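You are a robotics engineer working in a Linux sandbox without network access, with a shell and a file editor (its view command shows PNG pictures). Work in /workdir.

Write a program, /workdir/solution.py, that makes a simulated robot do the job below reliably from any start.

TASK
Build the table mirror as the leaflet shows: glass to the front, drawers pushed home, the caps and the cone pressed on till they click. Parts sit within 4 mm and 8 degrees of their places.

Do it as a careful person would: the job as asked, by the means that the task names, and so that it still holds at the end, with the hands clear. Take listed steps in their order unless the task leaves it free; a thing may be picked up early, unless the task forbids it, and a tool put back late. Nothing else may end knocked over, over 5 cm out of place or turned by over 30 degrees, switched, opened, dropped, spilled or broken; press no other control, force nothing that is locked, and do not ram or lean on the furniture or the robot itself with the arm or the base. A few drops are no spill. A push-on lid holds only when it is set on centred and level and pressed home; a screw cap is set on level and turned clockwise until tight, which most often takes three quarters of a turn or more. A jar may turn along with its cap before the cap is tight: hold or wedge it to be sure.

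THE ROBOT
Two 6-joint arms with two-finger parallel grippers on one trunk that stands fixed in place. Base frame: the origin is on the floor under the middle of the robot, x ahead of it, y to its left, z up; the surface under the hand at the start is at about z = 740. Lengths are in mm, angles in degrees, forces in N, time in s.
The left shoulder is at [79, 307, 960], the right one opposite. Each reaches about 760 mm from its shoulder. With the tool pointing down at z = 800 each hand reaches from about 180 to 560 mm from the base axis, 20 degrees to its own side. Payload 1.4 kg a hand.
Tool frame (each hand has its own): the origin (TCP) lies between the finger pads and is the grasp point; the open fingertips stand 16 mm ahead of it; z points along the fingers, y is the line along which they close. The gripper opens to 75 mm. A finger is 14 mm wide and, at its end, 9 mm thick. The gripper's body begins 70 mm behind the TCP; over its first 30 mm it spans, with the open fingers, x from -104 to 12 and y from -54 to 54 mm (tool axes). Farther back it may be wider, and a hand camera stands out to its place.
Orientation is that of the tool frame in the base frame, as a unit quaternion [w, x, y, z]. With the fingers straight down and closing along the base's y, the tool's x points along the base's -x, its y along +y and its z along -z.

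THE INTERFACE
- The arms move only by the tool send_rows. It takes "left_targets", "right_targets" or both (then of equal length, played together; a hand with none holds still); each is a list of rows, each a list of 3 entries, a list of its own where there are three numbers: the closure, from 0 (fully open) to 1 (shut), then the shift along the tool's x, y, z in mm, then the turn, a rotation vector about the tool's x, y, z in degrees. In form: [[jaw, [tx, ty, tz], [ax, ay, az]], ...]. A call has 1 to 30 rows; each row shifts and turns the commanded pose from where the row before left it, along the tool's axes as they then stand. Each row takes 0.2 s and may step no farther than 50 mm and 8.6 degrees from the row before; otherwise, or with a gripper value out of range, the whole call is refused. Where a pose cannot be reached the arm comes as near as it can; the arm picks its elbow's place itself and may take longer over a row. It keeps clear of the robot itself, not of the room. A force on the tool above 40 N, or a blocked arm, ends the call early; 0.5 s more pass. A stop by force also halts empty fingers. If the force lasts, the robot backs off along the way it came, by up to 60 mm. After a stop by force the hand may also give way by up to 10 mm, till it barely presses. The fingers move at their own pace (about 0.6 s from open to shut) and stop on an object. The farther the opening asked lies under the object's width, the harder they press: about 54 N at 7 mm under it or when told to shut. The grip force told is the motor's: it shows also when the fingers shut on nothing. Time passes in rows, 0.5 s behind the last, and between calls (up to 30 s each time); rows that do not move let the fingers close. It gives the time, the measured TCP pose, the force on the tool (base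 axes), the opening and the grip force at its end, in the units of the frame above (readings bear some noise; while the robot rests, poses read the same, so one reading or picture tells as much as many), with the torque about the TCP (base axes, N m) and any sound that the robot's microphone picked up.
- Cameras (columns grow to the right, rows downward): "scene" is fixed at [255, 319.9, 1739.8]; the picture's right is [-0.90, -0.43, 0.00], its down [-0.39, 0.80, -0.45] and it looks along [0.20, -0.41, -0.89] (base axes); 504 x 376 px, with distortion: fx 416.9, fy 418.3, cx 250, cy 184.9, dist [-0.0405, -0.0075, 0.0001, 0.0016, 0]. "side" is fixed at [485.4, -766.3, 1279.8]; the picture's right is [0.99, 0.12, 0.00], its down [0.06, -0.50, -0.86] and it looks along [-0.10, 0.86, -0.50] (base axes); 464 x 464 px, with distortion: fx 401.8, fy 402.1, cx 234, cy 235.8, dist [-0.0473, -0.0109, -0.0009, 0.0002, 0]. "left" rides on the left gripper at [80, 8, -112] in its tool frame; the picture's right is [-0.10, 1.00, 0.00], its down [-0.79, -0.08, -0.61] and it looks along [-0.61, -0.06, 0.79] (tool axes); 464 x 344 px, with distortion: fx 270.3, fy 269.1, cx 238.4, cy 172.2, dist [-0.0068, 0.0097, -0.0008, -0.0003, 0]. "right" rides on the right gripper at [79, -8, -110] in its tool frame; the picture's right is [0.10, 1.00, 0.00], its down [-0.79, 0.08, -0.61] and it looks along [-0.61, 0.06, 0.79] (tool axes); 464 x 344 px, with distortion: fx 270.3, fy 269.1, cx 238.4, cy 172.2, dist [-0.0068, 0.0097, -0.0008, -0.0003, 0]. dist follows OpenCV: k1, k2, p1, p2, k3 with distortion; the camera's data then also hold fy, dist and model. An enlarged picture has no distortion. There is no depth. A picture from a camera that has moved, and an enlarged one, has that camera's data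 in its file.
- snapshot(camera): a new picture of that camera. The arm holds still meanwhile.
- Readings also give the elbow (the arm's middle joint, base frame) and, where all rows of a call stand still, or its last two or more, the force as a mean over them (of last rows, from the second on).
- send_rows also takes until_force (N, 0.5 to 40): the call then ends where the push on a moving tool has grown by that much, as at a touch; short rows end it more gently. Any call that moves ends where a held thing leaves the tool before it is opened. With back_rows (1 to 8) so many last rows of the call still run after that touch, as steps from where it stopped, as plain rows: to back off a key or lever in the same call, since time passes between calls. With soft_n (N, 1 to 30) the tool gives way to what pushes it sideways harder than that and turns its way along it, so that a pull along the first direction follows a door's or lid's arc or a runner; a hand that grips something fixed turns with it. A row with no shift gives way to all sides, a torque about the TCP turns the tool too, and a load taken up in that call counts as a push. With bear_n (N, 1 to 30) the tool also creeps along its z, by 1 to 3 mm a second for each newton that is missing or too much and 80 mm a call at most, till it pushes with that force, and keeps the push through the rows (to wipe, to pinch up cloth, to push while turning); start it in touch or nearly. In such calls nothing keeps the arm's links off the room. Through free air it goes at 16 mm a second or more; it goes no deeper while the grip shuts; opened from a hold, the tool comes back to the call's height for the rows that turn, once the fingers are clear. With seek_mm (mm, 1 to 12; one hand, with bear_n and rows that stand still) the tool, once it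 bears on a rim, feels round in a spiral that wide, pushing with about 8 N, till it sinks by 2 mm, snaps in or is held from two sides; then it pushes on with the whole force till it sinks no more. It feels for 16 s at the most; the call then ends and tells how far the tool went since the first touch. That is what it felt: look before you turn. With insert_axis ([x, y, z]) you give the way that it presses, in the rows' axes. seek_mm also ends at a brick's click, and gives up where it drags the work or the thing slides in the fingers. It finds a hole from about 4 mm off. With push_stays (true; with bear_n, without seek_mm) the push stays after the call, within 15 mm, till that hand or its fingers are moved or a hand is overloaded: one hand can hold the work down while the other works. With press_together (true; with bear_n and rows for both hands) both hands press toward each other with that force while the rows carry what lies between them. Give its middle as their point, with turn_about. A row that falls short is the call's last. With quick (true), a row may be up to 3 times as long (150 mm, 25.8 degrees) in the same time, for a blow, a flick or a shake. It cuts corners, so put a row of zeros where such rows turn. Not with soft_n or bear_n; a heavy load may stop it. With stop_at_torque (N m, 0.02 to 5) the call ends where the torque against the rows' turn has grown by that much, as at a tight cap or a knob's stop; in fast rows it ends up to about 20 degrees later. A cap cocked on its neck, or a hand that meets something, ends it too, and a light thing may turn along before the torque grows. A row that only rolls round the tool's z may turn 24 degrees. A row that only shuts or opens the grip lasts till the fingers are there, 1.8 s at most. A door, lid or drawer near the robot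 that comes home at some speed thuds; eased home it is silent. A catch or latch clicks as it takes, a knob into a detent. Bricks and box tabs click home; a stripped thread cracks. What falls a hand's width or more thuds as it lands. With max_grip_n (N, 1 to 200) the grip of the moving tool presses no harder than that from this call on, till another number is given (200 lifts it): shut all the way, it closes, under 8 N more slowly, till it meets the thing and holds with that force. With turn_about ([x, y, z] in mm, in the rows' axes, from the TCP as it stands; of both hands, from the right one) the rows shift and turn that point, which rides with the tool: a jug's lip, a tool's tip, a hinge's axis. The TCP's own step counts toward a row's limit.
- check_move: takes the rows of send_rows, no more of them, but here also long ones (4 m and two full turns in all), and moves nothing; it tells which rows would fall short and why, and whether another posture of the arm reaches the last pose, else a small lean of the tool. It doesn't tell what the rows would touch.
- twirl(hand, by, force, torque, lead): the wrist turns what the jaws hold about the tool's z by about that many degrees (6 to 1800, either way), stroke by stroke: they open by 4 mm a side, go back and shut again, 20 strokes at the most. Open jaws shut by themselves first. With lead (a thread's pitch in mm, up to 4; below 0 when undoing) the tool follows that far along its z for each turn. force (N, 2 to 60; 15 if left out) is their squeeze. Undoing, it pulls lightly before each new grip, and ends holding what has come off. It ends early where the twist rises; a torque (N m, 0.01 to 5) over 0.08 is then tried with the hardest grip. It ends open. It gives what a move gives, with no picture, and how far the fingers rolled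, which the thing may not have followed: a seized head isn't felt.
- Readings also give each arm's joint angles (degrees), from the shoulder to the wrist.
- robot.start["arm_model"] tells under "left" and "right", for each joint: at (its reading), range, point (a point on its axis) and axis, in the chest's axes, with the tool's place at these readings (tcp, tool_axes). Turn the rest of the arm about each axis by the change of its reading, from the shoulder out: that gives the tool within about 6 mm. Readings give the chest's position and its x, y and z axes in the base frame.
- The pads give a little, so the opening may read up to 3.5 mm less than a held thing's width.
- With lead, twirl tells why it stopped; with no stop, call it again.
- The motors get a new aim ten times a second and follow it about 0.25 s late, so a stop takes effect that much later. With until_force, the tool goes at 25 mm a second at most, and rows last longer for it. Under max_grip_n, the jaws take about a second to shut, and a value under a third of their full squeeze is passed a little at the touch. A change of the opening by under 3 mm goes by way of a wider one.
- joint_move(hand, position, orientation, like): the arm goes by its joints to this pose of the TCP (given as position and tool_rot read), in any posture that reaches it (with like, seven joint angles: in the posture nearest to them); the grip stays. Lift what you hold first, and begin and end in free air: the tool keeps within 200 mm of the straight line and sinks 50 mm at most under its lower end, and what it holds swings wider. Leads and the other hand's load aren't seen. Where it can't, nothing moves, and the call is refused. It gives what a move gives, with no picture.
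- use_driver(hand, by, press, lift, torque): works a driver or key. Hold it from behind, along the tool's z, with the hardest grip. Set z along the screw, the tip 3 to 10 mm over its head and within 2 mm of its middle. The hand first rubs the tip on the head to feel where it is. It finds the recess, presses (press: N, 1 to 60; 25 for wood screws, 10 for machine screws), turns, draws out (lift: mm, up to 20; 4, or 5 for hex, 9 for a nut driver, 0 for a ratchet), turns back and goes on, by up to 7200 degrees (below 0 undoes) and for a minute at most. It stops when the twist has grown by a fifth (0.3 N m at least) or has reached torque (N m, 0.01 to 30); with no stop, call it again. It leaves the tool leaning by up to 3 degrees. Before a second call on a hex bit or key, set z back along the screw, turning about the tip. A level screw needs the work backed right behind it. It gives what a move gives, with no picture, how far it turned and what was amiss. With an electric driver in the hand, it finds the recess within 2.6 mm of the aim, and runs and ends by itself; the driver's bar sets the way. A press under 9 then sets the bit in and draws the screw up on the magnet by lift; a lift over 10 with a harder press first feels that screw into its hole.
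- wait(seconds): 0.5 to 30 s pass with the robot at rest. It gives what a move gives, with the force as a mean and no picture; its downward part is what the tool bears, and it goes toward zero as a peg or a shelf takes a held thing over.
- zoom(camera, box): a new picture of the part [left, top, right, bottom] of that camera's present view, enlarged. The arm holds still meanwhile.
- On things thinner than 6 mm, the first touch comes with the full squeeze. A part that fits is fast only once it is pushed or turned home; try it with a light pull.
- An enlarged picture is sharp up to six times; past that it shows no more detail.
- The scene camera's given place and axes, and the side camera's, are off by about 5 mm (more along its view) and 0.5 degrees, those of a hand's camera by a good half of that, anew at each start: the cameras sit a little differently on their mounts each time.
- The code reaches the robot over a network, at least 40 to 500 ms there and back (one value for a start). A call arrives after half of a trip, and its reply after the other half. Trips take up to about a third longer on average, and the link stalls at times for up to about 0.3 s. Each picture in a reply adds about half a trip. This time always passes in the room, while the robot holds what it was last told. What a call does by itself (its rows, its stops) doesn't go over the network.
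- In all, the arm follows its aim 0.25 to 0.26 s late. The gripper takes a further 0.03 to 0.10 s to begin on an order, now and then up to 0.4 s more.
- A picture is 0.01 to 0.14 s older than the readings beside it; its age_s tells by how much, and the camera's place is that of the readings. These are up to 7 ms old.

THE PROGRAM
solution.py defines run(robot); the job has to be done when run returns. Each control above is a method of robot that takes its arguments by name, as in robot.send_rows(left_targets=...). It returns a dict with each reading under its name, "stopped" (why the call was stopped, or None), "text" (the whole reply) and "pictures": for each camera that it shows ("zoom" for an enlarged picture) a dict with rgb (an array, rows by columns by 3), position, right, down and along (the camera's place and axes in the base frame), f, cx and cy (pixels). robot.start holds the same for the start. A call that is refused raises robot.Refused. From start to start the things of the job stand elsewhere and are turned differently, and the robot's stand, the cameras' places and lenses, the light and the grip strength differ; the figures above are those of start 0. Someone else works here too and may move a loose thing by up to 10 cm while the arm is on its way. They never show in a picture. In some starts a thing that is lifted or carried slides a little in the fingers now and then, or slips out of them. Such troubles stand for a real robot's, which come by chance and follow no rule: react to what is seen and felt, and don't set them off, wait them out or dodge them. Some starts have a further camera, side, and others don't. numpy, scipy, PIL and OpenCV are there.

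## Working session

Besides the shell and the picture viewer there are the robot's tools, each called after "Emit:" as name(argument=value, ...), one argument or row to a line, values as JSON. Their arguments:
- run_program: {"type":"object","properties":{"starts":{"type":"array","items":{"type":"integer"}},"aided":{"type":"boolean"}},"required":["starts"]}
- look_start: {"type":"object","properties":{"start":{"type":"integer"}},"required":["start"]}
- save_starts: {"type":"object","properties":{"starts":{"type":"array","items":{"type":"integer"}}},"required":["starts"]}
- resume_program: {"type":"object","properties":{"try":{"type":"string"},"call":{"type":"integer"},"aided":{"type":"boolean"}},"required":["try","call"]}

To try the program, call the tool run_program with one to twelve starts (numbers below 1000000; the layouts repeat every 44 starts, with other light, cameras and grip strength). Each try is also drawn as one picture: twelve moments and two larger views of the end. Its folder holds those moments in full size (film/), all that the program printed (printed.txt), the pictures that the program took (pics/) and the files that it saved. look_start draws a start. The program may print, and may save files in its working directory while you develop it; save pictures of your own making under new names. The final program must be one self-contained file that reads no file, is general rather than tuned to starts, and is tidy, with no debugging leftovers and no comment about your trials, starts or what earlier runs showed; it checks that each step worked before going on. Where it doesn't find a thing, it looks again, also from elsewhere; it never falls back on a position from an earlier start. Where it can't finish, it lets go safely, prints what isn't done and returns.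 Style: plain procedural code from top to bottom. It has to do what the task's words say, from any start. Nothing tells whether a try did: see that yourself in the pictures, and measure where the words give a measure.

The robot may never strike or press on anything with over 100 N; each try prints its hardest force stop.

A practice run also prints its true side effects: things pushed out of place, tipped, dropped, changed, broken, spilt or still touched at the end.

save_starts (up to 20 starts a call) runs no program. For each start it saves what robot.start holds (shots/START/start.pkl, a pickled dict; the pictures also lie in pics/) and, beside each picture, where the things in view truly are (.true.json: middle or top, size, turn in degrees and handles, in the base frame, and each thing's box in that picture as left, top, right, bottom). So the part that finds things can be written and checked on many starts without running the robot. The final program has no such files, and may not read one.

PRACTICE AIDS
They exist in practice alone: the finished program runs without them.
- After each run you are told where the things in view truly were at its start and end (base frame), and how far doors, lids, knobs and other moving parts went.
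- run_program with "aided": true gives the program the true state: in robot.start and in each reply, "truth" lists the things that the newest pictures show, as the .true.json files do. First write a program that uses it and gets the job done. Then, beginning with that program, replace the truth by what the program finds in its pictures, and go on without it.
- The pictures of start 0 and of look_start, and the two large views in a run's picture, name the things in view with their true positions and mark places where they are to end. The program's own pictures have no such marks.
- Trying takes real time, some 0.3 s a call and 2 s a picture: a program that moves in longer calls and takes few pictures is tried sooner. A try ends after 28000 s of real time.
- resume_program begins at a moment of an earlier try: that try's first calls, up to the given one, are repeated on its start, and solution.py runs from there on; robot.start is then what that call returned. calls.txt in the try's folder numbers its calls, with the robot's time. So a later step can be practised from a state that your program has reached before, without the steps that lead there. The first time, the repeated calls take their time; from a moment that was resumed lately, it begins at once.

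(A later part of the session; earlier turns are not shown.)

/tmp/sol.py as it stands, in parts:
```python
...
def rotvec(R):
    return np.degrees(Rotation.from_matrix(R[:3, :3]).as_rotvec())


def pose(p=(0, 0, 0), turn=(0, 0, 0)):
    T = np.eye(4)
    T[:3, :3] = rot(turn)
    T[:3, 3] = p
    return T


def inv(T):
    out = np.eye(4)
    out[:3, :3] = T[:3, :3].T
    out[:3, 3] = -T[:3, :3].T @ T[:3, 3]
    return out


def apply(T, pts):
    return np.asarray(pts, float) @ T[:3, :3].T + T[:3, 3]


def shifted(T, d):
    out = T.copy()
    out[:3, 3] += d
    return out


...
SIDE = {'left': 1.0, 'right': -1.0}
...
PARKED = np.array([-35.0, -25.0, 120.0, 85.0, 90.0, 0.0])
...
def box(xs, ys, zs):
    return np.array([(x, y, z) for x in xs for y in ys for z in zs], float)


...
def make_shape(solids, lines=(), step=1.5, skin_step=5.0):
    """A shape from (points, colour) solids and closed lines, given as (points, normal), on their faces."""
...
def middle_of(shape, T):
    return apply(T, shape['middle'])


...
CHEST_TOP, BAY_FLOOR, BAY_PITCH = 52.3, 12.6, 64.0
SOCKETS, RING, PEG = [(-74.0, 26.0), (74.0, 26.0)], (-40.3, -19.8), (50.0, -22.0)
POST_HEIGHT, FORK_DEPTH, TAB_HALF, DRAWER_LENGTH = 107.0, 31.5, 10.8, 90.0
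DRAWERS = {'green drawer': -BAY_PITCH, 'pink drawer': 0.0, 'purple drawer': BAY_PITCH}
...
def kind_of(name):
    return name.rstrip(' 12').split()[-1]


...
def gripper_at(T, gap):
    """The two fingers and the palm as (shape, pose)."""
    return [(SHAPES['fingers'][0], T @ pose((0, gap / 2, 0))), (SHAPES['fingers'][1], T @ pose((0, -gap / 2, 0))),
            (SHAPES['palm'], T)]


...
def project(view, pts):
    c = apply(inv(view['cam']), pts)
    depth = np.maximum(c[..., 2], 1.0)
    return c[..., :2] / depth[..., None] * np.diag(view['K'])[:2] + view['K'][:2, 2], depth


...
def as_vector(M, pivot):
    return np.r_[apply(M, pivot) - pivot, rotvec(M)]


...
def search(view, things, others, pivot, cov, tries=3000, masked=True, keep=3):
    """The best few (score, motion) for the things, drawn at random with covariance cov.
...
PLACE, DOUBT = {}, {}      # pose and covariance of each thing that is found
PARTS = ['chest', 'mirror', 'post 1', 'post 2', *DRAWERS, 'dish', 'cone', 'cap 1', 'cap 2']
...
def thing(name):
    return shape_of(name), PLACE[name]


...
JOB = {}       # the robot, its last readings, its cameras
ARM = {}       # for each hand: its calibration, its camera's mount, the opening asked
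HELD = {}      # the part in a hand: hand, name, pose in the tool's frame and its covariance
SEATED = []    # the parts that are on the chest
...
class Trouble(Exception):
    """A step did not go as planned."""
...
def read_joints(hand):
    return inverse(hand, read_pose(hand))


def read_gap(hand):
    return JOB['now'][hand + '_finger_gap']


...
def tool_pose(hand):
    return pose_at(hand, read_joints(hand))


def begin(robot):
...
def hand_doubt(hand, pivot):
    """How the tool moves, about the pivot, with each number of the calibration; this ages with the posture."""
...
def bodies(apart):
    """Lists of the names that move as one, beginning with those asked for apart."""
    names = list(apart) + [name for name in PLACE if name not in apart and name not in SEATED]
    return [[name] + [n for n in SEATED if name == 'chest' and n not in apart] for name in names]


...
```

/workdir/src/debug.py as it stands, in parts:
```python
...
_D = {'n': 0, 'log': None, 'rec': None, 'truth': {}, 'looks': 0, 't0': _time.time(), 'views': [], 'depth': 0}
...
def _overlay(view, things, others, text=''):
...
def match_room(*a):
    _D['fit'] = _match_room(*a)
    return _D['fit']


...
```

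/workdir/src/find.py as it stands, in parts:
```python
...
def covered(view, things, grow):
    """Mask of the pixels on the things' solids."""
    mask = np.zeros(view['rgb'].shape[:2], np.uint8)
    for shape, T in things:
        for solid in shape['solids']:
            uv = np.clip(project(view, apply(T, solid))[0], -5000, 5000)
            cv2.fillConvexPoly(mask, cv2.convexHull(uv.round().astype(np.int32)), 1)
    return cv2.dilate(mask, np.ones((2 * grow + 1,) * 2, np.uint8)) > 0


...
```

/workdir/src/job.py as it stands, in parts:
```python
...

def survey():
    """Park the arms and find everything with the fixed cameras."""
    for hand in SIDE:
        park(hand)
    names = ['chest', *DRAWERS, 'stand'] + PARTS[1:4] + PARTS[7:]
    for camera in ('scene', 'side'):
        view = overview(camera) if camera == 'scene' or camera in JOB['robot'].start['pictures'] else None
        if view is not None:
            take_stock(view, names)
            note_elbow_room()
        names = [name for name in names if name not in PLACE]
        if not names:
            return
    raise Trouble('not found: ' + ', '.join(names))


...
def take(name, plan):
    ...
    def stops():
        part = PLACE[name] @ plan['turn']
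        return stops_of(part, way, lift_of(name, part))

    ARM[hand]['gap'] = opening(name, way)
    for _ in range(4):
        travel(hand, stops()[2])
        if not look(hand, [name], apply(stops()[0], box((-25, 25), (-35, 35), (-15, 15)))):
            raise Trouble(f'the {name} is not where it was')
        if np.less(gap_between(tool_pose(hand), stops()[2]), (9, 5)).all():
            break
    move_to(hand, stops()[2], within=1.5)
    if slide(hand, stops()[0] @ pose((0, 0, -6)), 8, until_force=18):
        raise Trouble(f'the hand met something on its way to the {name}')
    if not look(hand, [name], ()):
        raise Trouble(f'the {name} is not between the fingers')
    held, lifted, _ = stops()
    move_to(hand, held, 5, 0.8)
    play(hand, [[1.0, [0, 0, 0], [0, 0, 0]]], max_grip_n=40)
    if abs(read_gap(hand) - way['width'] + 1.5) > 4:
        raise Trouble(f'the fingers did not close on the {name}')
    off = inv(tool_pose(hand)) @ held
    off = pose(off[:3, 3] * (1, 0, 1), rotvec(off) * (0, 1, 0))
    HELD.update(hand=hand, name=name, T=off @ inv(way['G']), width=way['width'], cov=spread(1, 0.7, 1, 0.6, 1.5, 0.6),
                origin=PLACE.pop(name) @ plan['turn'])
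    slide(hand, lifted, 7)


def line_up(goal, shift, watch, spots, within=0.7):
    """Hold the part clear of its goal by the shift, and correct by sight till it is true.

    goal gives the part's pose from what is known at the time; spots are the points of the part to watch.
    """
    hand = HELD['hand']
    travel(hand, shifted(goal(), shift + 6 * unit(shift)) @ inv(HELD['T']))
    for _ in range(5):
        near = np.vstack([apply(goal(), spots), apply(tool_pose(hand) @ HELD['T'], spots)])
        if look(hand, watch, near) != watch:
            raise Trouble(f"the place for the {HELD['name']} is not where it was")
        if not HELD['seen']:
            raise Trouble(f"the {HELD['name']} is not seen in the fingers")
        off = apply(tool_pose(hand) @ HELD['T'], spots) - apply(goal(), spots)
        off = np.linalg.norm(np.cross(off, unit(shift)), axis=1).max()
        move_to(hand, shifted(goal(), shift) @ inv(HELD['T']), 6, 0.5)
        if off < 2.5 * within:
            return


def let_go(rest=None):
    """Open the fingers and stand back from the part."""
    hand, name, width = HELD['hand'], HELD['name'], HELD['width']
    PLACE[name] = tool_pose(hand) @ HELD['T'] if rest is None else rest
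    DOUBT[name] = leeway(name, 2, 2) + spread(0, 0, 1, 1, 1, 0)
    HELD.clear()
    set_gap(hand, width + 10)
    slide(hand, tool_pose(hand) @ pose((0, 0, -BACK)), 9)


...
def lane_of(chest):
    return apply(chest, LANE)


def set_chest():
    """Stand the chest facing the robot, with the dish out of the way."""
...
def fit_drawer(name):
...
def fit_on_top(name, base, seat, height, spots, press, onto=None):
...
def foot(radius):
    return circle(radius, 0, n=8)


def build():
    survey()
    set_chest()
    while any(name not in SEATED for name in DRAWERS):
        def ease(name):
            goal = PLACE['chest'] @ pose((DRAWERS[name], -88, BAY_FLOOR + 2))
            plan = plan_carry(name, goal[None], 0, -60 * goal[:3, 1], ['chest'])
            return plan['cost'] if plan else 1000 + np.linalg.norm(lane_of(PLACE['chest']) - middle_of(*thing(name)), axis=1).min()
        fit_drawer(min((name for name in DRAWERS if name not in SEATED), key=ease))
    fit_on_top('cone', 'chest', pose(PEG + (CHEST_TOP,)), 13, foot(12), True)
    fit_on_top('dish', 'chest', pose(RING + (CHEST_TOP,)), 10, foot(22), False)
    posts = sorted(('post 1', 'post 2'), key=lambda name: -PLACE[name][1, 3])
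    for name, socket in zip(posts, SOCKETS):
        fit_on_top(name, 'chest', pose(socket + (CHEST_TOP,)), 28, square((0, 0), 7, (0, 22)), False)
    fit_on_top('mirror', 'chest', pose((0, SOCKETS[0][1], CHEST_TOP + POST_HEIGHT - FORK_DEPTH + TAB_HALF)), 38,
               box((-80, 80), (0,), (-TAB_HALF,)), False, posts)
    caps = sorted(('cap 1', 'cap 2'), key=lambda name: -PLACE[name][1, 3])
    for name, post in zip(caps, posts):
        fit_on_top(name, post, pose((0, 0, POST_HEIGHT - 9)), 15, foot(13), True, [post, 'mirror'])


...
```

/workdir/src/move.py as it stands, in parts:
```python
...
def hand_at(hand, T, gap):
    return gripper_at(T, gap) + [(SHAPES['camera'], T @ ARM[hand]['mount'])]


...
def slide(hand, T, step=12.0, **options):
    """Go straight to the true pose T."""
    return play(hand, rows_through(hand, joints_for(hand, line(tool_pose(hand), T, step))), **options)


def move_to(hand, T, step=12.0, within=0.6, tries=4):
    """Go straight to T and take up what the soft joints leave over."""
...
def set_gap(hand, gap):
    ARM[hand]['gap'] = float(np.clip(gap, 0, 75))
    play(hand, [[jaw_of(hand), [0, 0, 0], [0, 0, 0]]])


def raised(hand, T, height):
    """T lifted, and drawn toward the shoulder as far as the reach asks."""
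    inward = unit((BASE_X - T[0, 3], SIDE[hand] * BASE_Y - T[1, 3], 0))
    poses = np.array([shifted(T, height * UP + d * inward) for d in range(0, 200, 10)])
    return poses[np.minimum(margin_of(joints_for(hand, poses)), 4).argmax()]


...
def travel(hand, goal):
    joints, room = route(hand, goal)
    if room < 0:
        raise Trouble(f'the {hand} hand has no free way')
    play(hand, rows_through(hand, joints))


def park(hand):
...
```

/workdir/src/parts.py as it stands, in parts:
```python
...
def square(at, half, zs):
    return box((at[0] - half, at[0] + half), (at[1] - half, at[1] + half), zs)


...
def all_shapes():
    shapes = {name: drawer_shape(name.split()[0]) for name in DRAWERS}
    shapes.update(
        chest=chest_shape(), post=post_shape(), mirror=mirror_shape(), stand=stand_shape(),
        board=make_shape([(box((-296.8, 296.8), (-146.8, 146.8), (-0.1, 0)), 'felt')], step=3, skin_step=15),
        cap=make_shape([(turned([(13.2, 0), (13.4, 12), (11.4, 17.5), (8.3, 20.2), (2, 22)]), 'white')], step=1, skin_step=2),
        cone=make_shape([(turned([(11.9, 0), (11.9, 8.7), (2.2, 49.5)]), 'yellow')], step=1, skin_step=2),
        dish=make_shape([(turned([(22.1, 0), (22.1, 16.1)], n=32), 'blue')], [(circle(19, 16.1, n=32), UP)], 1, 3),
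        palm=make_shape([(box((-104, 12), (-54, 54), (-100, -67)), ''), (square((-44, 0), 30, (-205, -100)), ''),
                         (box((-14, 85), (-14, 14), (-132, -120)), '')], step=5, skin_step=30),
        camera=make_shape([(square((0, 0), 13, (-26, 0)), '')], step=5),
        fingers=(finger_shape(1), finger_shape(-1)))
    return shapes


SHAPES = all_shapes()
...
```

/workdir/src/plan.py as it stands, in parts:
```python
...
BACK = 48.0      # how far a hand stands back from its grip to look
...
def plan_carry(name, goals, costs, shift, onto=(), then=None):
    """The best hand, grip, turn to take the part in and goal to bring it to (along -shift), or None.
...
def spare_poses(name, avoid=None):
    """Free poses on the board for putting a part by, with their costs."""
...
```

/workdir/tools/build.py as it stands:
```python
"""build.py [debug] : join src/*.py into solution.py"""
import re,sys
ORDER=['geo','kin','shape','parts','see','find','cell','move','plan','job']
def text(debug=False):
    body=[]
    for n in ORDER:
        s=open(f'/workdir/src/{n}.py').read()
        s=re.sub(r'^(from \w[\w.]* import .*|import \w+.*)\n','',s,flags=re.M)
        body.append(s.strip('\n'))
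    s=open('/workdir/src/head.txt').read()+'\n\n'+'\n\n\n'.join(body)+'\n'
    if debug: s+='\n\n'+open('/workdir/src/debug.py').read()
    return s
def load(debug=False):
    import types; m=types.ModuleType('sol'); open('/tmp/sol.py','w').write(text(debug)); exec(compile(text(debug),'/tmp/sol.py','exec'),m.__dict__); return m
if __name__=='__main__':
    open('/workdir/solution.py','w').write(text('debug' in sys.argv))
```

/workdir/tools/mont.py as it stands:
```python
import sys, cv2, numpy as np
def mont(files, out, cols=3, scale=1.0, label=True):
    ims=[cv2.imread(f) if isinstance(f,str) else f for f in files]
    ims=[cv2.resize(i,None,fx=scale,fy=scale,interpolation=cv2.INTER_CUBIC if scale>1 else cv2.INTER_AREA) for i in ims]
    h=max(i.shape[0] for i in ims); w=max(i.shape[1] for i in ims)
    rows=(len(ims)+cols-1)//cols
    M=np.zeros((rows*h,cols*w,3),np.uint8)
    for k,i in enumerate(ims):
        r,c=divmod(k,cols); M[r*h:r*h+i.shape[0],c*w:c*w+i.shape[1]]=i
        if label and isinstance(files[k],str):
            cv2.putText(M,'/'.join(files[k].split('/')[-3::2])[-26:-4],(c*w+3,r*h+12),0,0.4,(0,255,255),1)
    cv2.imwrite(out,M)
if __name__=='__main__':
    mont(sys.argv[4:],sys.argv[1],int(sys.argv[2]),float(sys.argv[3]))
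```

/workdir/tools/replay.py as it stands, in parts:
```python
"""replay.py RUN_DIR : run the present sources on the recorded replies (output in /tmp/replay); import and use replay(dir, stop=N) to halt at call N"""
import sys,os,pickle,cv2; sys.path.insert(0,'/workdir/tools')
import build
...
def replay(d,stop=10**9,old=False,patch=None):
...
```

Emit:
run_program(
  starts=[5,0],
  aided=true,
)

```text
start 5: the program ran to its end; ended at 104 s after 57 calls; force stops 0; side effects: none; picture: runs/008_start5/film.png
truly, at the start (base frame, mm): cream drawer chest middle [430.0, 37.0, 785.0], turned -91.0 degrees; green mini drawer middle [318.0, 284.0, 765.0], turned -91.0 degrees; pink mini drawer middle [465.0, 281.0, 765.0], turned -91.0 degrees; purple mini drawer middle [316.0, 194.0, 765.0], turned -91.0 degrees; gold mirror post middle [392.0, -138.0, 805.0], turned -91.0 degrees; gold mirror post middle [390.0, -218.0, 805.0], turned -91.0 degrees; round pink mirror middle [481.0, -179.0, 812.0], turned -91.0 degrees; blue earring dish middle [311.0, 86.0, 756.0], turned 53.0 degrees; white post cap middle [292.0, -111.0, 759.0], turned -91.0 degrees; white post cap middle [291.0, -171.0, 759.0], turned -91.0 degrees; yellow ring cone middle [273.0, -230.0, 773.0], turned 17.0 degrees; green felt board middle [385.0, 28.0, 744.0], turned -91.0 degrees; wooden parts stand middle [436.0, -179.0, 781.0], turned -91.0 degrees; table mirror leaflet middle [665.0, -53.0, 873.0], turned -92.0 degrees; folded lilac t-shirt middle [419.0, -484.0, 769.0], turned -89.0 degrees; folded lilac t-shirt middle [436.0, -479.0, 749.0], turned -91.0 degrees
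truly, at the end (base frame, mm): cream drawer chest middle [430.0, 37.0, 785.0], turned -91.0 degrees; green mini drawer middle [318.0, 284.0, 765.0], turned -91.0 degrees; pink mini drawer middle [465.0, 281.0, 765.0], turned -91.0 degrees; purple mini drawer middle [298.0, 109.0, 765.0], turned -91.0 degrees; gold mirror post middle [392.0, -138.0, 805.0], turned -91.0 degrees; gold mirror post middle [390.0, -218.0, 805.0], turned -91.0 degrees; round pink mirror middle [481.0, -179.0, 812.0], turned -91.0 degrees; blue earring dish middle [419.0, 208.0, 756.0], turned -39.0 degrees; white post cap middle [292.0, -111.0, 759.0], turned -91.0 degrees; white post cap middle [291.0, -171.0, 759.0], turned -91.0 degrees; yellow ring cone middle [273.0, -230.0, 773.0], turned 17.0 degrees; green felt board middle [385.0, 28.0, 744.0], turned -91.0 degrees; white washing basket middle [475.0, 490.0, 785.0], turned -180.0 degrees; lilac t-shirt middle [497.0, 498.0, 788.0]; wooden parts stand middle [436.0, -179.0, 781.0], turned -91.0 degrees; table mirror leaflet middle [665.0, -53.0, 873.0], turned -92.0 degrees
Not done: the purple drawer is not where it was

start 0: the program ran to its end; ended at 100 s after 63 calls; force stops 0; side effects: none; picture: runs/008_start0/film.png
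truly, at the start (base frame, mm): cream drawer chest middle [517.0, -57.0, 785.0], turned -89.0 degrees; green mini drawer middle [396.0, 186.0, 765.0], turned -89.0 degrees; pink mini drawer middle [543.0, 189.0, 765.0], turned -89.0 degrees; purple mini drawer middle [397.0, 96.0, 765.0], turned -89.0 degrees; gold mirror post middle [485.0, -232.0, 805.0], turned -89.0 degrees; gold mirror post middle [486.0, -312.0, 805.0], turned -89.0 degrees; round pink mirror middle [576.0, -271.0, 812.0], turned -89.0 degrees; blue earring dish middle [373.0, -65.0, 756.0], turned 11.0 degrees; white post cap middle [369.0, -204.0, 759.0], turned -6.0 degrees; white post cap middle [386.0, -269.0, 759.0], turned -89.0 degrees; yellow ring cone middle [387.0, -329.0, 773.0], turned -89.0 degrees; wooden parts stand middle [531.0, -272.0, 781.0], turned -89.0 degrees; white washing basket middle [575.0, 390.0, 785.0], turned 180.0 degrees; lilac t-shirt middle [598.0, 398.0, 788.0]; green felt board middle [472.0, -68.0, 744.0], turned -89.0 degrees; folded lilac t-shirt middle [519.0, -584.0, 769.0], turned -89.0 degrees
truly, at the end (base frame, mm): cream drawer chest middle [517.0, -57.0, 785.0], turned -89.0 degrees; green mini drawer middle [396.0, 186.0, 765.0], turned -89.0 degrees; pink mini drawer middle [543.0, 189.0, 765.0], turned -89.0 degrees; purple mini drawer middle [397.0, 96.0, 765.0], turned -89.0 degrees; gold mirror post middle [485.0, -232.0, 805.0], turned -89.0 degrees; gold mirror post middle [486.0, -312.0, 805.0], turned -89.0 degrees; round pink mirror middle [576.0, -271.0, 812.0], turned -89.0 degrees; blue earring dish middle [500.0, 114.0, 756.0], turned -79.0 degrees; white post cap middle [369.0, -204.0, 759.0], turned -6.0 degrees; white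 post cap middle [386.0, -269.0, 759.0], turned -89.0 degrees; yellow ring cone middle [387.0, -329.0, 773.0], turned -89.0 degrees; wooden parts stand middle [531.0, -272.0, 781.0], turned -89.0 degrees; green felt board middle [472.0, -68.0, 744.0], turned -89.0 degrees; folded lilac t-shirt middle [519.0, -584.0, 769.0], turned -89.0 degrees; folded lilac t-shirt middle [536.0, -579.0, 749.0], turned -91.0 degrees
Not done: the right camera cannot make out the board
```

```bash
cd /workdir && cat runs/008_start5/debug.txt | cut -c1-230 | tail -n +18; echo; cat runs/008_start0/debug.txt | cut -c1-200 | tail -n 22
```

```text
[23]    dish moved [ 0.8  0.2 -0.   0.  -0.3  0. ] inchest [ -46.6 -120.8   -0.3] r[-0.3 -0.7 91.6] err [-1.4 -0.5  0.4] ttilt 0
[24]   l 1 d[ 0.5 -0.7  0.2]  p[297.1  72.2 821.4] F[-0.7  0.9  0.8] gap 64.1 
[25]   l 6 d[  9.8  -0.  -41.3] {'until_force': 18} p[307.1  70.8 780.6] F[-0.9  0.8  0.6] gap 64.1 
[26] LOOK left ['dish'] -> ['dish'] fix [-0.  -0.9  0.3 -0.1 -0.  -0.1] match 294/363 0.62(0.93,0.51,100) 1.4s
[26]    dish moved [ 0.3 -0.1 -0.  -0.  -0.   0. ] inchest [ -46.5 -120.5   -0.3] r[-0.3 -0.8 91.6] err [-1.4 -0.2  0.4] ttilt 0
[27]   l 2 d[ 1.6  2.  -6.7]  p[309.4  73.  774.1] F[ 0.3 -0.3  0.6] gap 64.1 
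[28]   l 1 d[-0.8 -0.1 -0.3]  p[308.7  73.6 773.1] F[-0.6  1.   0.6] gap 64.1 
[29]   l 1 d[-0.1 -0.7  0.7]  p[308.2  73.  773.5] F[ 0.2 -0.7 -0.2] gap 64.1 
[30]   l 1 d[0. 0. 0.] {'max_grip_n': 40} p[308.7  72.5 773.6] F[ 0.   0.2 -0.5] gap 42.7 
[31]   l 3 d[-0.3  0.6 20.3]  p[307.3  73.2 793.2] F[ 0.1  0.7 -1.7] gap 42.7 
[31] PUT_DOWN t=50
[31] LINE_UP t=50
[32]   l 25 d[145.6  -4.1   9.2]  p[425.4 194.4 794.9] F[ 0.4 -0.5  1. ] gap 42.7 
[34] LOOK left [] -> [] fix [ 0.5 -3.   1.4  0.3  0.5 -0. ] match 385/505 0.69(0.87,0.71,323) 0.69(0.87,0.70,332) 3.9s
[34]    held dish slid [-0.4 -0.3 -0.4 -0.1 -0.4  0. ] inchest [-165.6  -13.8   21.1] r[-0.1 -0.6  0.2] err [ 0.9 -0.   0.3] ttilt 1
[35]   l 2 d[-2.1  4.3 -9.9]  p[422.6 200.3 785.2] F[ 0.1 -0.5  0.3] gap 42.7 
[36]   l 1 d[ 0.7 -1.6 -0.2]  p[422.5 199.3 784.2] F[ 0.7  0.  -0.8] gap 42.7 
[37]   l 1 d[ 0.9 -0.6  0.8]  p[423.4 198.  784.8] F[ 0.7  0.7 -0.5] gap 42.7 
[38]   l 1 d[-0.   0.7  0.2]  p[423.6 198.3 785.1] F[ 2.  -0.9  0. ] gap 42.7 
[39]   l 4 d[ -0.2   0.2 -15.7] {'until_force': 14} p[422.9 199.7 771.3] F[-1.   0.7  4.1] gap 42.7 
[39] LET_GO t=68
[40]   l 1 d[0. 0. 0.]  p[422.8 199.7 771. ] F[-0.5  0.5  1.7] gap 53.5 
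[41]   l 6 d[ 0.3 10.3 47.2]  p[422.9 209.  815.6] F[ 0.9  0.  -1.4] gap 53.5 
[43] LOOK left ['dish'] -> ['dish'] fix [ 0.2  0.2 -0.4 -0.1  0.1 -0.1] match 783/966 0.67(0.89,0.64,86) 2.6s
[43]    dish moved [ 0.1  1.1  0.9 -0.7  0.3  0. ] inchest [-170.5  -15.9   -1.9] r[-0.3 -1.4  0. ] err [-0.4 -0.1  0.2] ttilt 0
[43] FIT_DRAWER purple drawer t=73
[43] FETCH purple drawer t=73
[44]   l 27 d[-174.7 -132.6  216.9]  p[153.9 367.5 997.1] F[ 0.4 -1.  -0.6] gap 53.5 
[44] CALIBRATE right t=78
[45]   r 11 d[ 38.  213.7 -70.7]  p[ 284.7 -186.4  924.5] F[-2.5 -1.2 -0.2] gap 75.0 
[48] LOOK right [] -> [] fix [-6.8  1.2 -1.1  2.4  1.  -1.1] match 500/664 2.2s
[49]   r 9 d[-8.2 81.3 -0.3]  p[ 308.7 -105.7  926.5] F[-2.3 -0.9 -1.7] gap 52.0 
[52] LOOK right [] -> [] fix [-0.8 -0.6  1.5 -0.3  0.  -0.1] match 512/653 1.8s
[53]   r 15 d[-52.3  24.4  -3. ]  p[ 249.3 -121.7  924. ] F[2.2 1.5 0. ] gap 74.9 
[54] LOOK right [] -> [] fix [-0.8  0.1  0.3  0.2 -0.1 -0.3] match 540/694 2.0s
[54] TAKE purple drawer right pitch 32 w 58 cost 0.0 t=96
[55]   r 30 d[ 47.5 175.7 -29.4]  p[309.7  47.5 893. ] F[-2.  -2.1 -0.1] gap 74.9 
[56]   r 28 d[-46.8 149.3 -90.1]  p[278.9 182.  819.8] F[ 0.  -2.3  0.2] gap 74.9 
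[57] LOOK right ['purple drawer'] -> None fix [-0.5  0.1 -0.3 -0.1 -0.   0.1] match 102/703 1.8s
[57] TROUBLE the purple drawer is not where it was
[57] END t=106 cpu=23

[37]   l 1 d[ 0.2 -0.8  1.3]  p[504.5 115.7 782.8] F[-0.2 -0.1 -0.1] gap 42.4 
[38]   l 4 d[ -0.1  -0.6 -14.8] {'until_force': 14} p[504.8 115.1 770.4] F[ 0.8 -0.2  0.6] gap 42.4 
[38] LET_GO t=72
[39]   l 1 d[0. 0. 0.]  p[504.7 115.  770.2] F[-0.9 -0.3  0.5] gap 54.5 
[40]   l 6 d[-0.1  9.7 46.9]  p[505.3 124.  814.8] F[ 0.1 -0.7 -1.7] gap 54.5 
[42] LOOK left ['dish'] -> ['dish'] fix [-0.2 -0.8 -0.6  0.   0.1 -0.1] match 823/956 0.81(0.96,0.77,84) 3.1s
[42]    dish moved [ 0.9  1.1 -0.1 -0.6  0.2  0. ] inchest [-171.6  -14.6    0.9] r[-0.6 -0.3  0.1] err [-0.2  0.5 -0.1] ttilt 0
[42] FETCH chest t=77
[43]   l 26 d[-275.6 -185.9  210. ]  p[154.3 367.  996.3] F[-0.3 -0.7 -0.2] gap 54.5 
[43] CALIBRATE right t=81
[44]   r 11 d[165.8 176.  -61.2]  p[ 384.9 -281.5  928.5] F[-1.4 -0.1 -0.1] gap 75.0 
[47] LOOK right [] -> None fix [0. 0. 0. 0. 0. 0.] 1.2s
[48]   r 9 d[-19.6  81.8  -8.5]  p[ 398.6 -195.1  919.6] F[-2.2  0.3 -0.9] gap 52.1 
[51] LOOK right [] -> None fix [ 0. -0. -0.  0.  0.  0.] 0.9s
[52]   r 16 d[-47.7  13.1   0.6]  p[ 349.5 -216.4  918.9] F[-0.5  0.1 -1.3] gap 75.1 
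[55] LOOK right [] -> None fix [ 0. -0.  0.  0.  0.  0.] 1.1s
[56]   r 11 d[66.1 22.7  1.4]  p[ 420.7 -230.6  920.1] F[ 1.2  0.4 -0.2] gap 75.1 
[59] LOOK right [] -> None fix [-0.  0. -0.  0.  0.  0.] 0.9s
[60]   r 7 d[-97.1 -28.3   1.1]  p[ 336.1 -290.4  920.5] F[-0.9  0.6 -0.3] gap 75.1 
[63] LOOK right [] -> None fix [-0.  0.  0.  0.  0.  0.] 0.8s
[63] TROUBLE the right camera cannot make out the board
[63] END t=107 cpu=20
```

```bash
cd /workdir && python3 tools/mont.py v/a.png 2 1 runs/008_start5/dbg/0057.jpg runs/008_start5/dbg/0054.jpg runs/008_start0/dbg/0047.jpg runs/008_start0/dbg/0055.jpg
```

```text
(no output)
```

View /workdir/v/a.png

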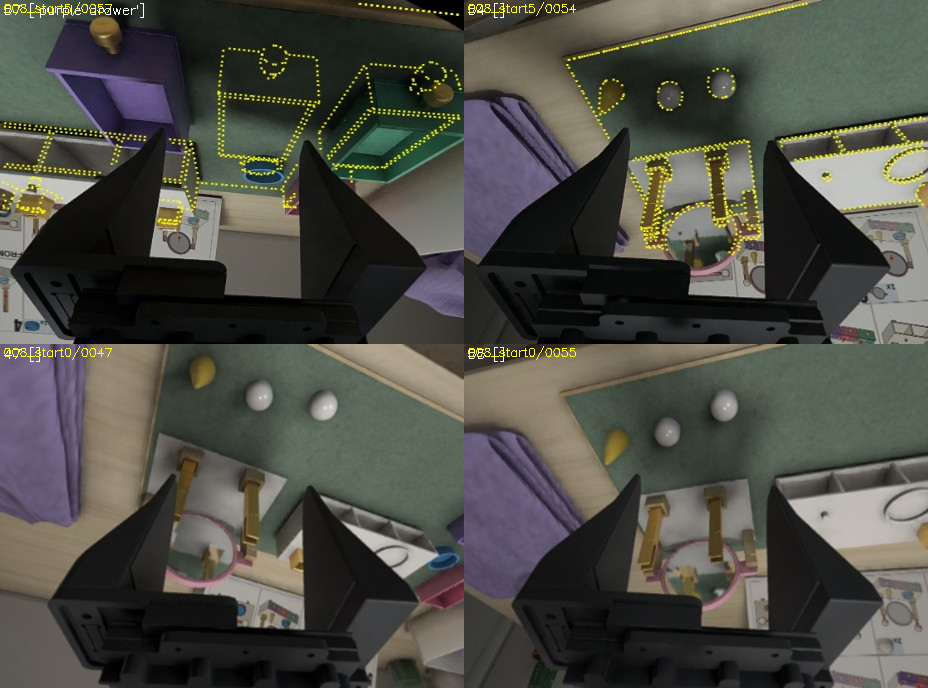

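```bash
cd /workdir && cat > /tmp/a.py <<'E'
import sys; sys.path.insert(0,'/workdir/tools')
from replay import *
import numpy as np
m,r=replay('/workdir/runs/008_start0',stop=44)
print(m.ARM['right']['mount'],m.ARM['left']['mount'])
m,r=replay('/workdir/runs/008_start0',stop=47)
print(m.ARM['right']['mount'])
print(open('/tmp/replay/debug.txt').read()[-600:])
E
OMP_NUM_THREADS=1 python3 /tmp/a.py
```

```text
stop
[[   0.1   -0.8   -0.6   79. ]
 [   1.     0.1    0.1   -8.6]
 [  -0.    -0.6    0.8 -111.1]
 [   0.     0.     0.     1. ]] [[  -0.1   -0.8   -0.6   81.4]
 [   1.    -0.1   -0.1    8.2]
 [  -0.    -0.6    0.8 -112.3]
 [   0.     0.     0.     1. ]]
stop
[[   0.1   -0.8   -0.6   83.5]
 [   1.     0.1    0.1   -9.7]
 [   0.    -0.6    0.8 -119.7]
 [   0.     0.     0.     1. ]]
54.5 
[40]   l 6 d[-0.1  9.7 46.9]  p[505.3 124.  814.8] F[ 0.1 -0.7 -1.7] gap 54.5 
[42] LOOK left ['dish'] -> ['dish'] fix [-0.2 -0.8 -0.6  0.   0.1 -0.1] match 823/956 0.81(0.96,0.77,84) 0.8s
[42]    dish moved [ 0.9  1.1 -0.1 -0.6  0.2  0. ] inchest [-171.6  -14.6    0.9] r[-0.6 -0.3  0.1] err [-0.2  0.5 -0.1] ttilt 0
[42] FETCH chest t=18
[43]   l 26 d[-275.6 -185.9  210. ]  p[154.3 367.  996.3] F[-0.3 -0.7 -0.2] gap 54.5 
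[43] CALIBRATE right t=18
[44]   r 11 d[165.8 176.  -61.2]  p[ 384.9 -281.5  928.5] F[-1.4 -0.1 -0.1] gap 75.0 
[47] LOOK right [] -> None fix [0. 0. 0. 0. 0. 0.] 0.1s
```

```bash
cd /workdir && cat > /tmp/a.py <<'E'
import sys; sys.path.insert(0,'/workdir/tools')
from replay import *
import numpy as np
ims=[]
def patch(m):
    inner=m.tune_mount
    def tm(hand,cov):
        m._D['views']=[]; m._D['loc']=[]
        before=m.ARM[hand]['mount'].copy()
        r=inner(hand,cov)
        T=m.tool_pose(hand); parts=m.gripper_at(T,m.read_gap(hand))
        print(hand,m._D['loc'],before[:3,3],m.ARM[hand]['mount'][:3,3], m.rotvec(m.inv(before)@m.ARM[hand]['mount']))
        if hand=='right':
            v=m._D['views'][1]
            v['cam']=T@m.ARM[hand]['mount']
            ims.append(m._overlay(v,parts[:2],[])[:344])
        return r
    m.tune_mount=tm
m,r=replay('/workdir/runs/008_start0',patch=patch)
cv2.imwrite('/workdir/v/a.png',np.hstack(ims[:2]))
m,r=replay('/workdir/runs/008_start5',patch=patch)
E
OMP_NUM_THREADS=1 python3 /tmp/a.py
```

```text
left ['0.91(0.94,0.96,284)'] [  80.4    7.9 -111.3] [  81.7    8.6 -112.1] [-0.1  0.1  0.3]
left ['0.84(0.90,0.90,324)'] [  81.7    8.6 -112.1] [  81.4    8.2 -112.3] [0.1 0.1 0. ]
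right ['0.88(0.91,0.95,286)'] [  79.    -8.6 -111.1] [  83.5   -9.7 -119.7] [-0.1 -0.1 -0.1]
right ['0.00(0.00,0.00,0)'] [  83.5   -9.7 -119.7] [  83.5   -9.7 -119.7] [0. 0. 0.]
right ['0.00(0.00,0.00,0)'] [  83.5   -9.7 -119.7] [  83.5   -9.7 -119.7] [0. 0. 0.]
right ['0.00(0.00,0.00,0)'] [  83.5   -9.7 -119.7] [  83.5   -9.7 -119.7] [0. 0. 0.]
right ['0.00(0.00,0.00,0)'] [  83.5   -9.7 -119.7] [  83.5   -9.7 -119.7] [0. 0. 0.]
Not done: the right camera cannot make out the board
left ['0.85(0.90,0.92,287)'] [  80.6    7.9 -111. ] [  79.8    7.4 -110.8] [-0.1  0.1  0.3]
left ['0.82(0.89,0.89,323)'] [  79.8    7.4 -110.8] [  79.5    7.1 -110.9] [0.1 0.1 0. ]
right ['0.89(0.93,0.94,287)'] [  80.9   -8.4 -112.6] [  78.7   -5.6 -113.1] [-0.1  0.  -0.1]
right ['0.88(0.91,0.94,317)'] [  78.7   -5.6 -113.1] [  78.5   -5.9 -113. ] [-0.   0.1 -0.2]
Not done: the purple drawer is not where it was
```

View /workdir/v/a.png

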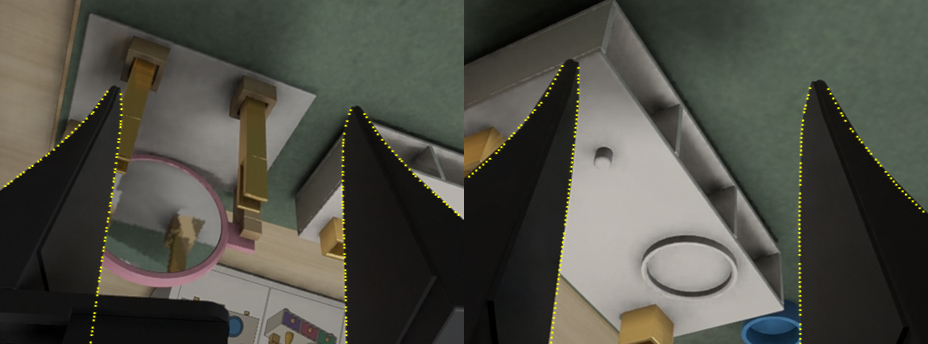

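```bash
cd /workdir && python3 - <<'E'
s=open('src/parts.py').read()
s=s.replace("""        palm=make_shape([(box((-104, 12), (-54, 54), (-100, -67)), ''), (square((-44, 0), 30, (-205, -100)), ''),
                         (box((-14, 85), (-14, 14), (-132, -120)), '')], step=5, skin_step=30),
        camera=make_shape([(square((0, 0), 13, (-26, 0)), '')], step=5),
""","""        palm=make_shape([(box((-104, 12), (-54, 54), (-100, -67)), ''), (square((-44, 0), 30, (-205, -100)), '')],
                        step=5, skin_step=30),
        bracket=make_shape([(box((-14, 85), (-14, 14), (-132, -120)), '')], step=5, skin_step=30),
        camera=make_shape([(square((0, 0), 13, (-26, 0)), '')], step=5),
""")
open('src/parts.py','w').write(s)
s=open('src/move.py').read()
s=s.replace("""[(SHAPES['camera'], T @ ARM[hand]['mount'])]""","""[(SHAPES['bracket'], T), (SHAPES['camera'], T @ ARM[hand]['mount'])]""")
open('src/move.py','w').write(s)
E
cat > /tmp/a.py <<'E'
import sys; sys.path.insert(0,'/workdir/tools')
from replay import *
import numpy as np
m,r=replay('/workdir/runs/008_start5',stop=57)
g=m.__dict__; globals().update({k:v for k,v in g.items() if not k.startswith('__') and k not in('m','r')})
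hand='right'
wide=m._D['views'][0]
T=tool_pose(hand); pivot=apply(T,(-20,0,-100)); H=hand_doubt(hand,pivot); cov=H@ARM[hand]['P']@H.T
print('sd',np.sqrt(np.diag(cov)), 'q',read_joints(hand))
parts=gripper_at(T,read_gap(hand)); others=[p+(2.0,) for p in parts]
def test(k,n=4000):
    st=search(wide,[thing(n) for n in PLACE],others,pivot,k*cov,n,keep=3)
    groups=bodies([]); slacks=[DOUBT[g[0]] for g in groups]
    for s,M in st:
        f=match_room([wide],groups,slacks,others,pivot,cov,[M]+[np.eye(4)]*len(groups))
        x=as_vector(f['moves'][0],pivot)
        print(k,'%.3f'%s,as_vector(M,pivot),x,'%.0f/%.0f'%(f['matched'],f['amount'].sum()),'maha %.1f'%np.sqrt(x@np.linalg.inv(cov)@x),{k:'%.2f/%.0f'%v for k,v in f['of'].items() if v[1]>5})
test(1.5); test(6)
PLACE['purple drawer']=shifted(PLACE['purple drawer'],(-18,-85,0))
test(1.5); test(6)
E
OMP_NUM_THREADS=1 python3 /tmp/a.py
```

```text
diverged at 56: send_rows ['right_targets'] vs snapshot ['camera']Traceback (most recent call last):
  File "/tmp/a.py", line 7, in <module>
    wide=m._D['views'][0]
         ~~~~~~~~~~~~~^^^
IndexError: list index out of range
```

```bash
cd /workdir && sed -i "s/stop=57)/stop=57,old=True)/" /tmp/a.py && OMP_NUM_THREADS=1 python3 /tmp/a.py
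```

```text
Not done: the purple drawer is not where it was
sd [6.3 1.8 4.7 0.7 0.5 0.4] q [ 71.2  63.1  45.7  62.7 121.5  70. ]
1.5 0.300 [0. 0. 0. 0. 0. 0.] [ 1.   0.  -2.  -0.2  0.1  0. ] 102/703 maha 0.6 {'board': '0.31/57', 'chest': '0.27/209', 'green drawer': '0.04/192', 'pink drawer': '0.05/22', 'purple drawer': '0.04/181', 'stand': '0.21/11', 'dish': '0.32/31'}
6 0.300 [0. 0. 0. 0. 0. 0.] [ 1.   0.  -2.  -0.2  0.1  0. ] 102/703 maha 0.6 {'board': '0.31/57', 'chest': '0.27/209', 'green drawer': '0.04/192', 'pink drawer': '0.05/22', 'purple drawer': '0.04/181', 'stand': '0.21/11', 'dish': '0.32/31'}
1.5 0.300 [0. 0. 0. 0. 0. 0.] [-3.5  0.4  5.6  0.3 -0.8  0.2] 283/725 maha 2.4 {'board': '0.45/64', 'chest': '0.66/179', 'green drawer': '0.07/184', 'pink drawer': '0.42/20', 'purple drawer': '0.45/222', 'stand': '0.60/8', 'dish': '0.22/47'}
6 0.300 [0. 0. 0. 0. 0. 0.] [-3.5  0.4  5.6  0.3 -0.8  0.2] 283/725 maha 2.4 {'board': '0.45/64', 'chest': '0.66/179', 'green drawer': '0.07/184', 'pink drawer': '0.42/20', 'purple drawer': '0.45/222', 'stand': '0.60/8', 'dish': '0.22/47'}
```

```bash
cd /workdir && python3 - <<'E'
s=open('src/find.py').read()
s=s.replace("""        for solid in shape['solids']:
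            uv = np.clip(project(view, apply(T, solid))[0], -5000, 5000)
            cv2.fillConvexPoly(mask, cv2.convexHull(uv.round().astype(np.int32)), 1)
""","""        for solid in shape['solids']:
            uv, depth = project(view, apply(T, solid))
            if depth.min() > 10:
                cv2.fillConvexPoly(mask, cv2.convexHull(uv.round().astype(np.int32)), 1)
""")
open('src/find.py','w').write(s)
E
cat > /tmp/b.py <<'E'
import sys; sys.path.insert(0,'/workdir/tools')
from replay import *
import numpy as np
m,r=replay('/workdir/runs/008_start5',stop=57,old=True)
n=build.load(False)
for k in ('JOB','ARM','PLACE','DOUBT'): getattr(n,k).update(getattr(m,k))
globals().update({k:v for k,v in n.__dict__.items() if not k.startswith('__') and k not in('m','r','n','build')})
hand='right'
wide=m._D['views'][0]; wide.pop('layers')
T=tool_pose(hand); pivot=apply(T,(-20,0,-100)); H=hand_doubt(hand,pivot); cov=H@ARM[hand]['P']@H.T
parts=gripper_at(T,read_gap(hand)); others=[p+(2.0,) for p in parts]
for sh,TT in parts: print([project(wide,apply(TT,s))[1].min().round() for s in sh['solids']])
wide['mask']=covered(wide,parts,3)
im=wide['rgb'][...,::-1].copy(); im[wide['mask']]=im[wide['mask']]//2+(0,0,100); cv2.imwrite('/workdir/v/a.png',im)
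def test(k,n=4000):
    st=search(wide,[thing(n) for n in PLACE],others,pivot,k*cov,n,keep=3)
    groups=bodies([]); slacks=[DOUBT[g[0]] for g in groups]
    for s,M in st:
        f=match_room([wide],groups,slacks,others,pivot,cov,[M]+[np.eye(4)]*len(groups))
        x=as_vector(f['moves'][0],pivot)
        print(k,'%.3f'%s,as_vector(M,pivot),x,'%.0f/%.0f'%(f['matched'],f['amount'].sum()),'maha %.1f'%np.sqrt(x@np.linalg.inv(cov)@x),{k:'%.2f/%.0f'%v for k,v in f['of'].items() if v[1]>5})
test(1.5); test(6)
PLACE['purple drawer']=shifted(PLACE['purple drawer'],(-18,-85,0))
test(1.5); test(6)
E
OMP_NUM_THREADS=1 python3 /tmp/b.py
```

```text
Not done: the purple drawer is not where it was
[np.float64(145.0), np.float64(132.0), np.float64(116.0), np.float64(96.0), np.float64(79.0), np.float64(79.0)]
[np.float64(140.0), np.float64(127.0), np.float64(110.0), np.float64(90.0), np.float64(73.0), np.float64(73.0)]
[np.float64(48.0), np.float64(1.0)]
1.5 0.421 [-0.5  0.9 10.1  0.9 -0.1 -0.3] [-0.9  0.8  9.   0.9 -0.4 -0.3] 381/698 maha 2.4 {'board': '0.95/107', 'chest': '0.62/196', 'green drawer': '0.64/173', 'pink drawer': '0.69/16', 'purple drawer': '0.07/174', 'stand': '0.71/7', 'dish': '0.76/26'}
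6 0.431 [-0.9  1.5  8.8  1.  -0.4 -0.5] [-0.9  0.8  9.   0.9 -0.3 -0.3] 381/695 maha 2.4 {'board': '0.95/107', 'chest': '0.62/195', 'green drawer': '0.64/172', 'pink drawer': '0.69/16', 'purple drawer': '0.07/172', 'stand': '0.73/8', 'dish': '0.76/26'}
1.5 0.541 [-1.1 -0.2 10.2  1.1 -0.2 -0.3] [-1.2  0.   9.7  0.9 -0.2 -0.2] 547/755 maha 2.5 {'board': '0.94/108', 'chest': '0.67/178', 'green drawer': '0.63/173', 'pink drawer': '0.63/18', 'purple drawer': '0.74/223', 'stand': '0.78/9', 'dish': '0.74/46'}
6 0.550 [-1.  -0.7 10.5  1.1 -0.2 -0.1] [-1.2  0.   9.7  0.9 -0.2 -0.2] 548/756 maha 2.5 {'board': '0.94/108', 'chest': '0.67/178', 'green drawer': '0.63/174', 'pink drawer': '0.63/18', 'purple drawer': '0.74/223', 'stand': '0.76/9', 'dish': '0.74/46'}
```

View /workdir/v/a.png

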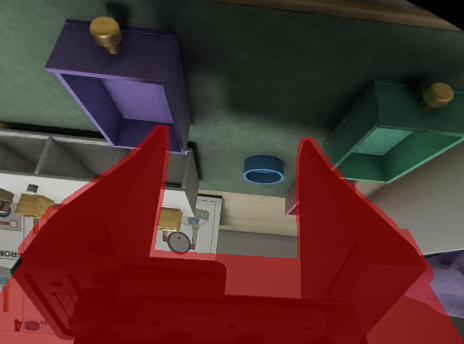

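```bash
cd /workdir && python3 - <<'E'
s=open('src/job.py').read()
s=s.replace("""    names = ['chest', *DRAWERS, 'stand'] + PARTS[1:4] + PARTS[7:]
""","""    names = [name for name in ['chest', *DRAWERS, 'stand'] + PARTS[1:4] + PARTS[7:] if name != HELD.get('name')]
""")
s=s.replace("""    move_to(hand, stops()[2], within=1.5)
""","""    move_to(hand, stops()[2], within=1.5)
    ARM[hand]['way out'] = tool_pose(hand)
""")
s=s.replace("""    slide(hand, lifted, 7)
""","""    ARM[hand]['way out'] = lifted
    slide(hand, lifted, 7)
""")
s=s.replace("""        if off < 2.5 * within:
            return
""","""        if off < 2.5 * within:
            break
    ARM[hand]['way out'] = tool_pose(hand)
""")
s=s.replace("""    set_gap(hand, width + 10)
    slide(hand, tool_pose(hand) @ pose((0, 0, -BACK)), 9)
""","""    ARM[hand]['way out'] = tool_pose(hand) @ pose((0, 0, -BACK))
    set_gap(hand, width + 10)
    slide(hand, ARM[hand]['way out'], 9)
""")
s=s[:s.index("def build():")]+'''def ease_of(drawer):
    goal = PLACE['chest'] @ pose((DRAWERS[drawer], -88, BAY_FLOOR + 2))
    plan = plan_carry(drawer, goal[None], 0, -60 * goal[:3, 1], ['chest'])
    return plan['cost'] if plan else 1000 + np.linalg.norm(lane_of(PLACE['chest']) - middle_of(*thing(drawer)), axis=1).min()


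def waiting(kind):
    return [name for name in PARTS if kind_of(name) == kind and name not in SEATED]


def vacant(kind, places):
    """The first of the places on the chest that has no part of this kind over it."""
    taken = [apply(inv(PLACE['chest']), PLACE[name][:3, 3])[0] for name in SEATED if kind_of(name) == kind]
    return next(at for at in places if all(abs(x - at[0]) > 30 for x in taken))


def nearest(names, at):
    return min(names, key=lambda name: np.linalg.norm(PLACE[name][:2, 3] - apply(PLACE['chest'], at + (0,))[:2]))


def next_step():
    """Do the first step of the leaflet that is still open; tells whether there was one."""
    posts = ['post 1', 'post 2']
    if not JOB.get('chest set'):
        set_chest()
        JOB['chest set'] = True
    elif waiting('drawer'):
        fit_drawer(min(waiting('drawer'), key=ease_of))
    elif waiting('cone'):
        fit_on_top('cone', 'chest', pose(PEG + (CHEST_TOP,)), 13, foot(12), True)
    elif waiting('dish'):
        fit_on_top('dish', 'chest', pose(RING + (CHEST_TOP,)), 10, foot(22), False)
    elif waiting('post'):
        socket = vacant('post', SOCKETS)
        fit_on_top(nearest(waiting('post'), socket), 'chest', pose(socket + (CHEST_TOP,)), 28, square((0, 0), 7, (0, 22)), False)
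    elif waiting('mirror'):
        fit_on_top('mirror', 'chest', pose((0, SOCKETS[0][1], CHEST_TOP + POST_HEIGHT - FORK_DEPTH + TAB_HALF)), 38,
                   box((-80, 80), (0,), (-TAB_HALF,)), False, posts)
    elif waiting('cap'):
        socket = vacant('cap', SOCKETS)
        post = nearest(posts, socket)
        fit_on_top(nearest(waiting('cap'), socket), post, pose((0, 0, POST_HEIGHT - 9)), 15, foot(13), True, [post, 'mirror'])
    else:
        return False
    return True


def recover():
    """Get the hands out of the way and take a new look at everything."""
    for hand in SIDE:
        if HELD.get('hand') == hand and read_gap(hand) < HELD['width'] - 5.5:
            HELD.clear()
        way_out = ARM[hand].get('way out')
        if way_out is not None:
            set_gap(hand, ARM[hand]['gap'])
            slide(hand, way_out, 6)
        if np.abs(read_joints(hand) - PARKED).max() > 4 and tool_pose(hand)[2, 3] < 930:
            slide(hand, raised(hand, tool_pose(hand), 50), 10)
    survey()
    if HELD:
        poses, costs = spare_poses(HELD['name'])


def run(robot):
    cv2.setNumThreads(1)
    begin(robot)
    troubles = 0
    sure = False
    while troubles < 4:
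        try:
            if not sure:
                recover()
                sure = True
            if not next_step():
                break
        except Trouble as trouble:
            print('Trouble:', trouble)
            troubles, sure = troubles + 1, False
            if HELD and read_gap(HELD['hand']) > HELD['width'] - 5.5:
                return
    for hand in SIDE:
        park(hand)
'''
s=s.replace("""    survey()
    if HELD:
        poses, costs = spare_poses(HELD['name'])
""","    survey()\n")
open('src/job.py','w').write(s)
s=open('src/move.py').read()
s=s.replace("""        raise Trouble(f'the {hand} hand has no free way')
""","""        raise Trouble(f'the {hand} hand has no free way')
    ARM[hand]['way out'] = None
""")
open('src/move.py','w').write(s)
E
python3 tools/build.py debug
```

```text
(no output)
```

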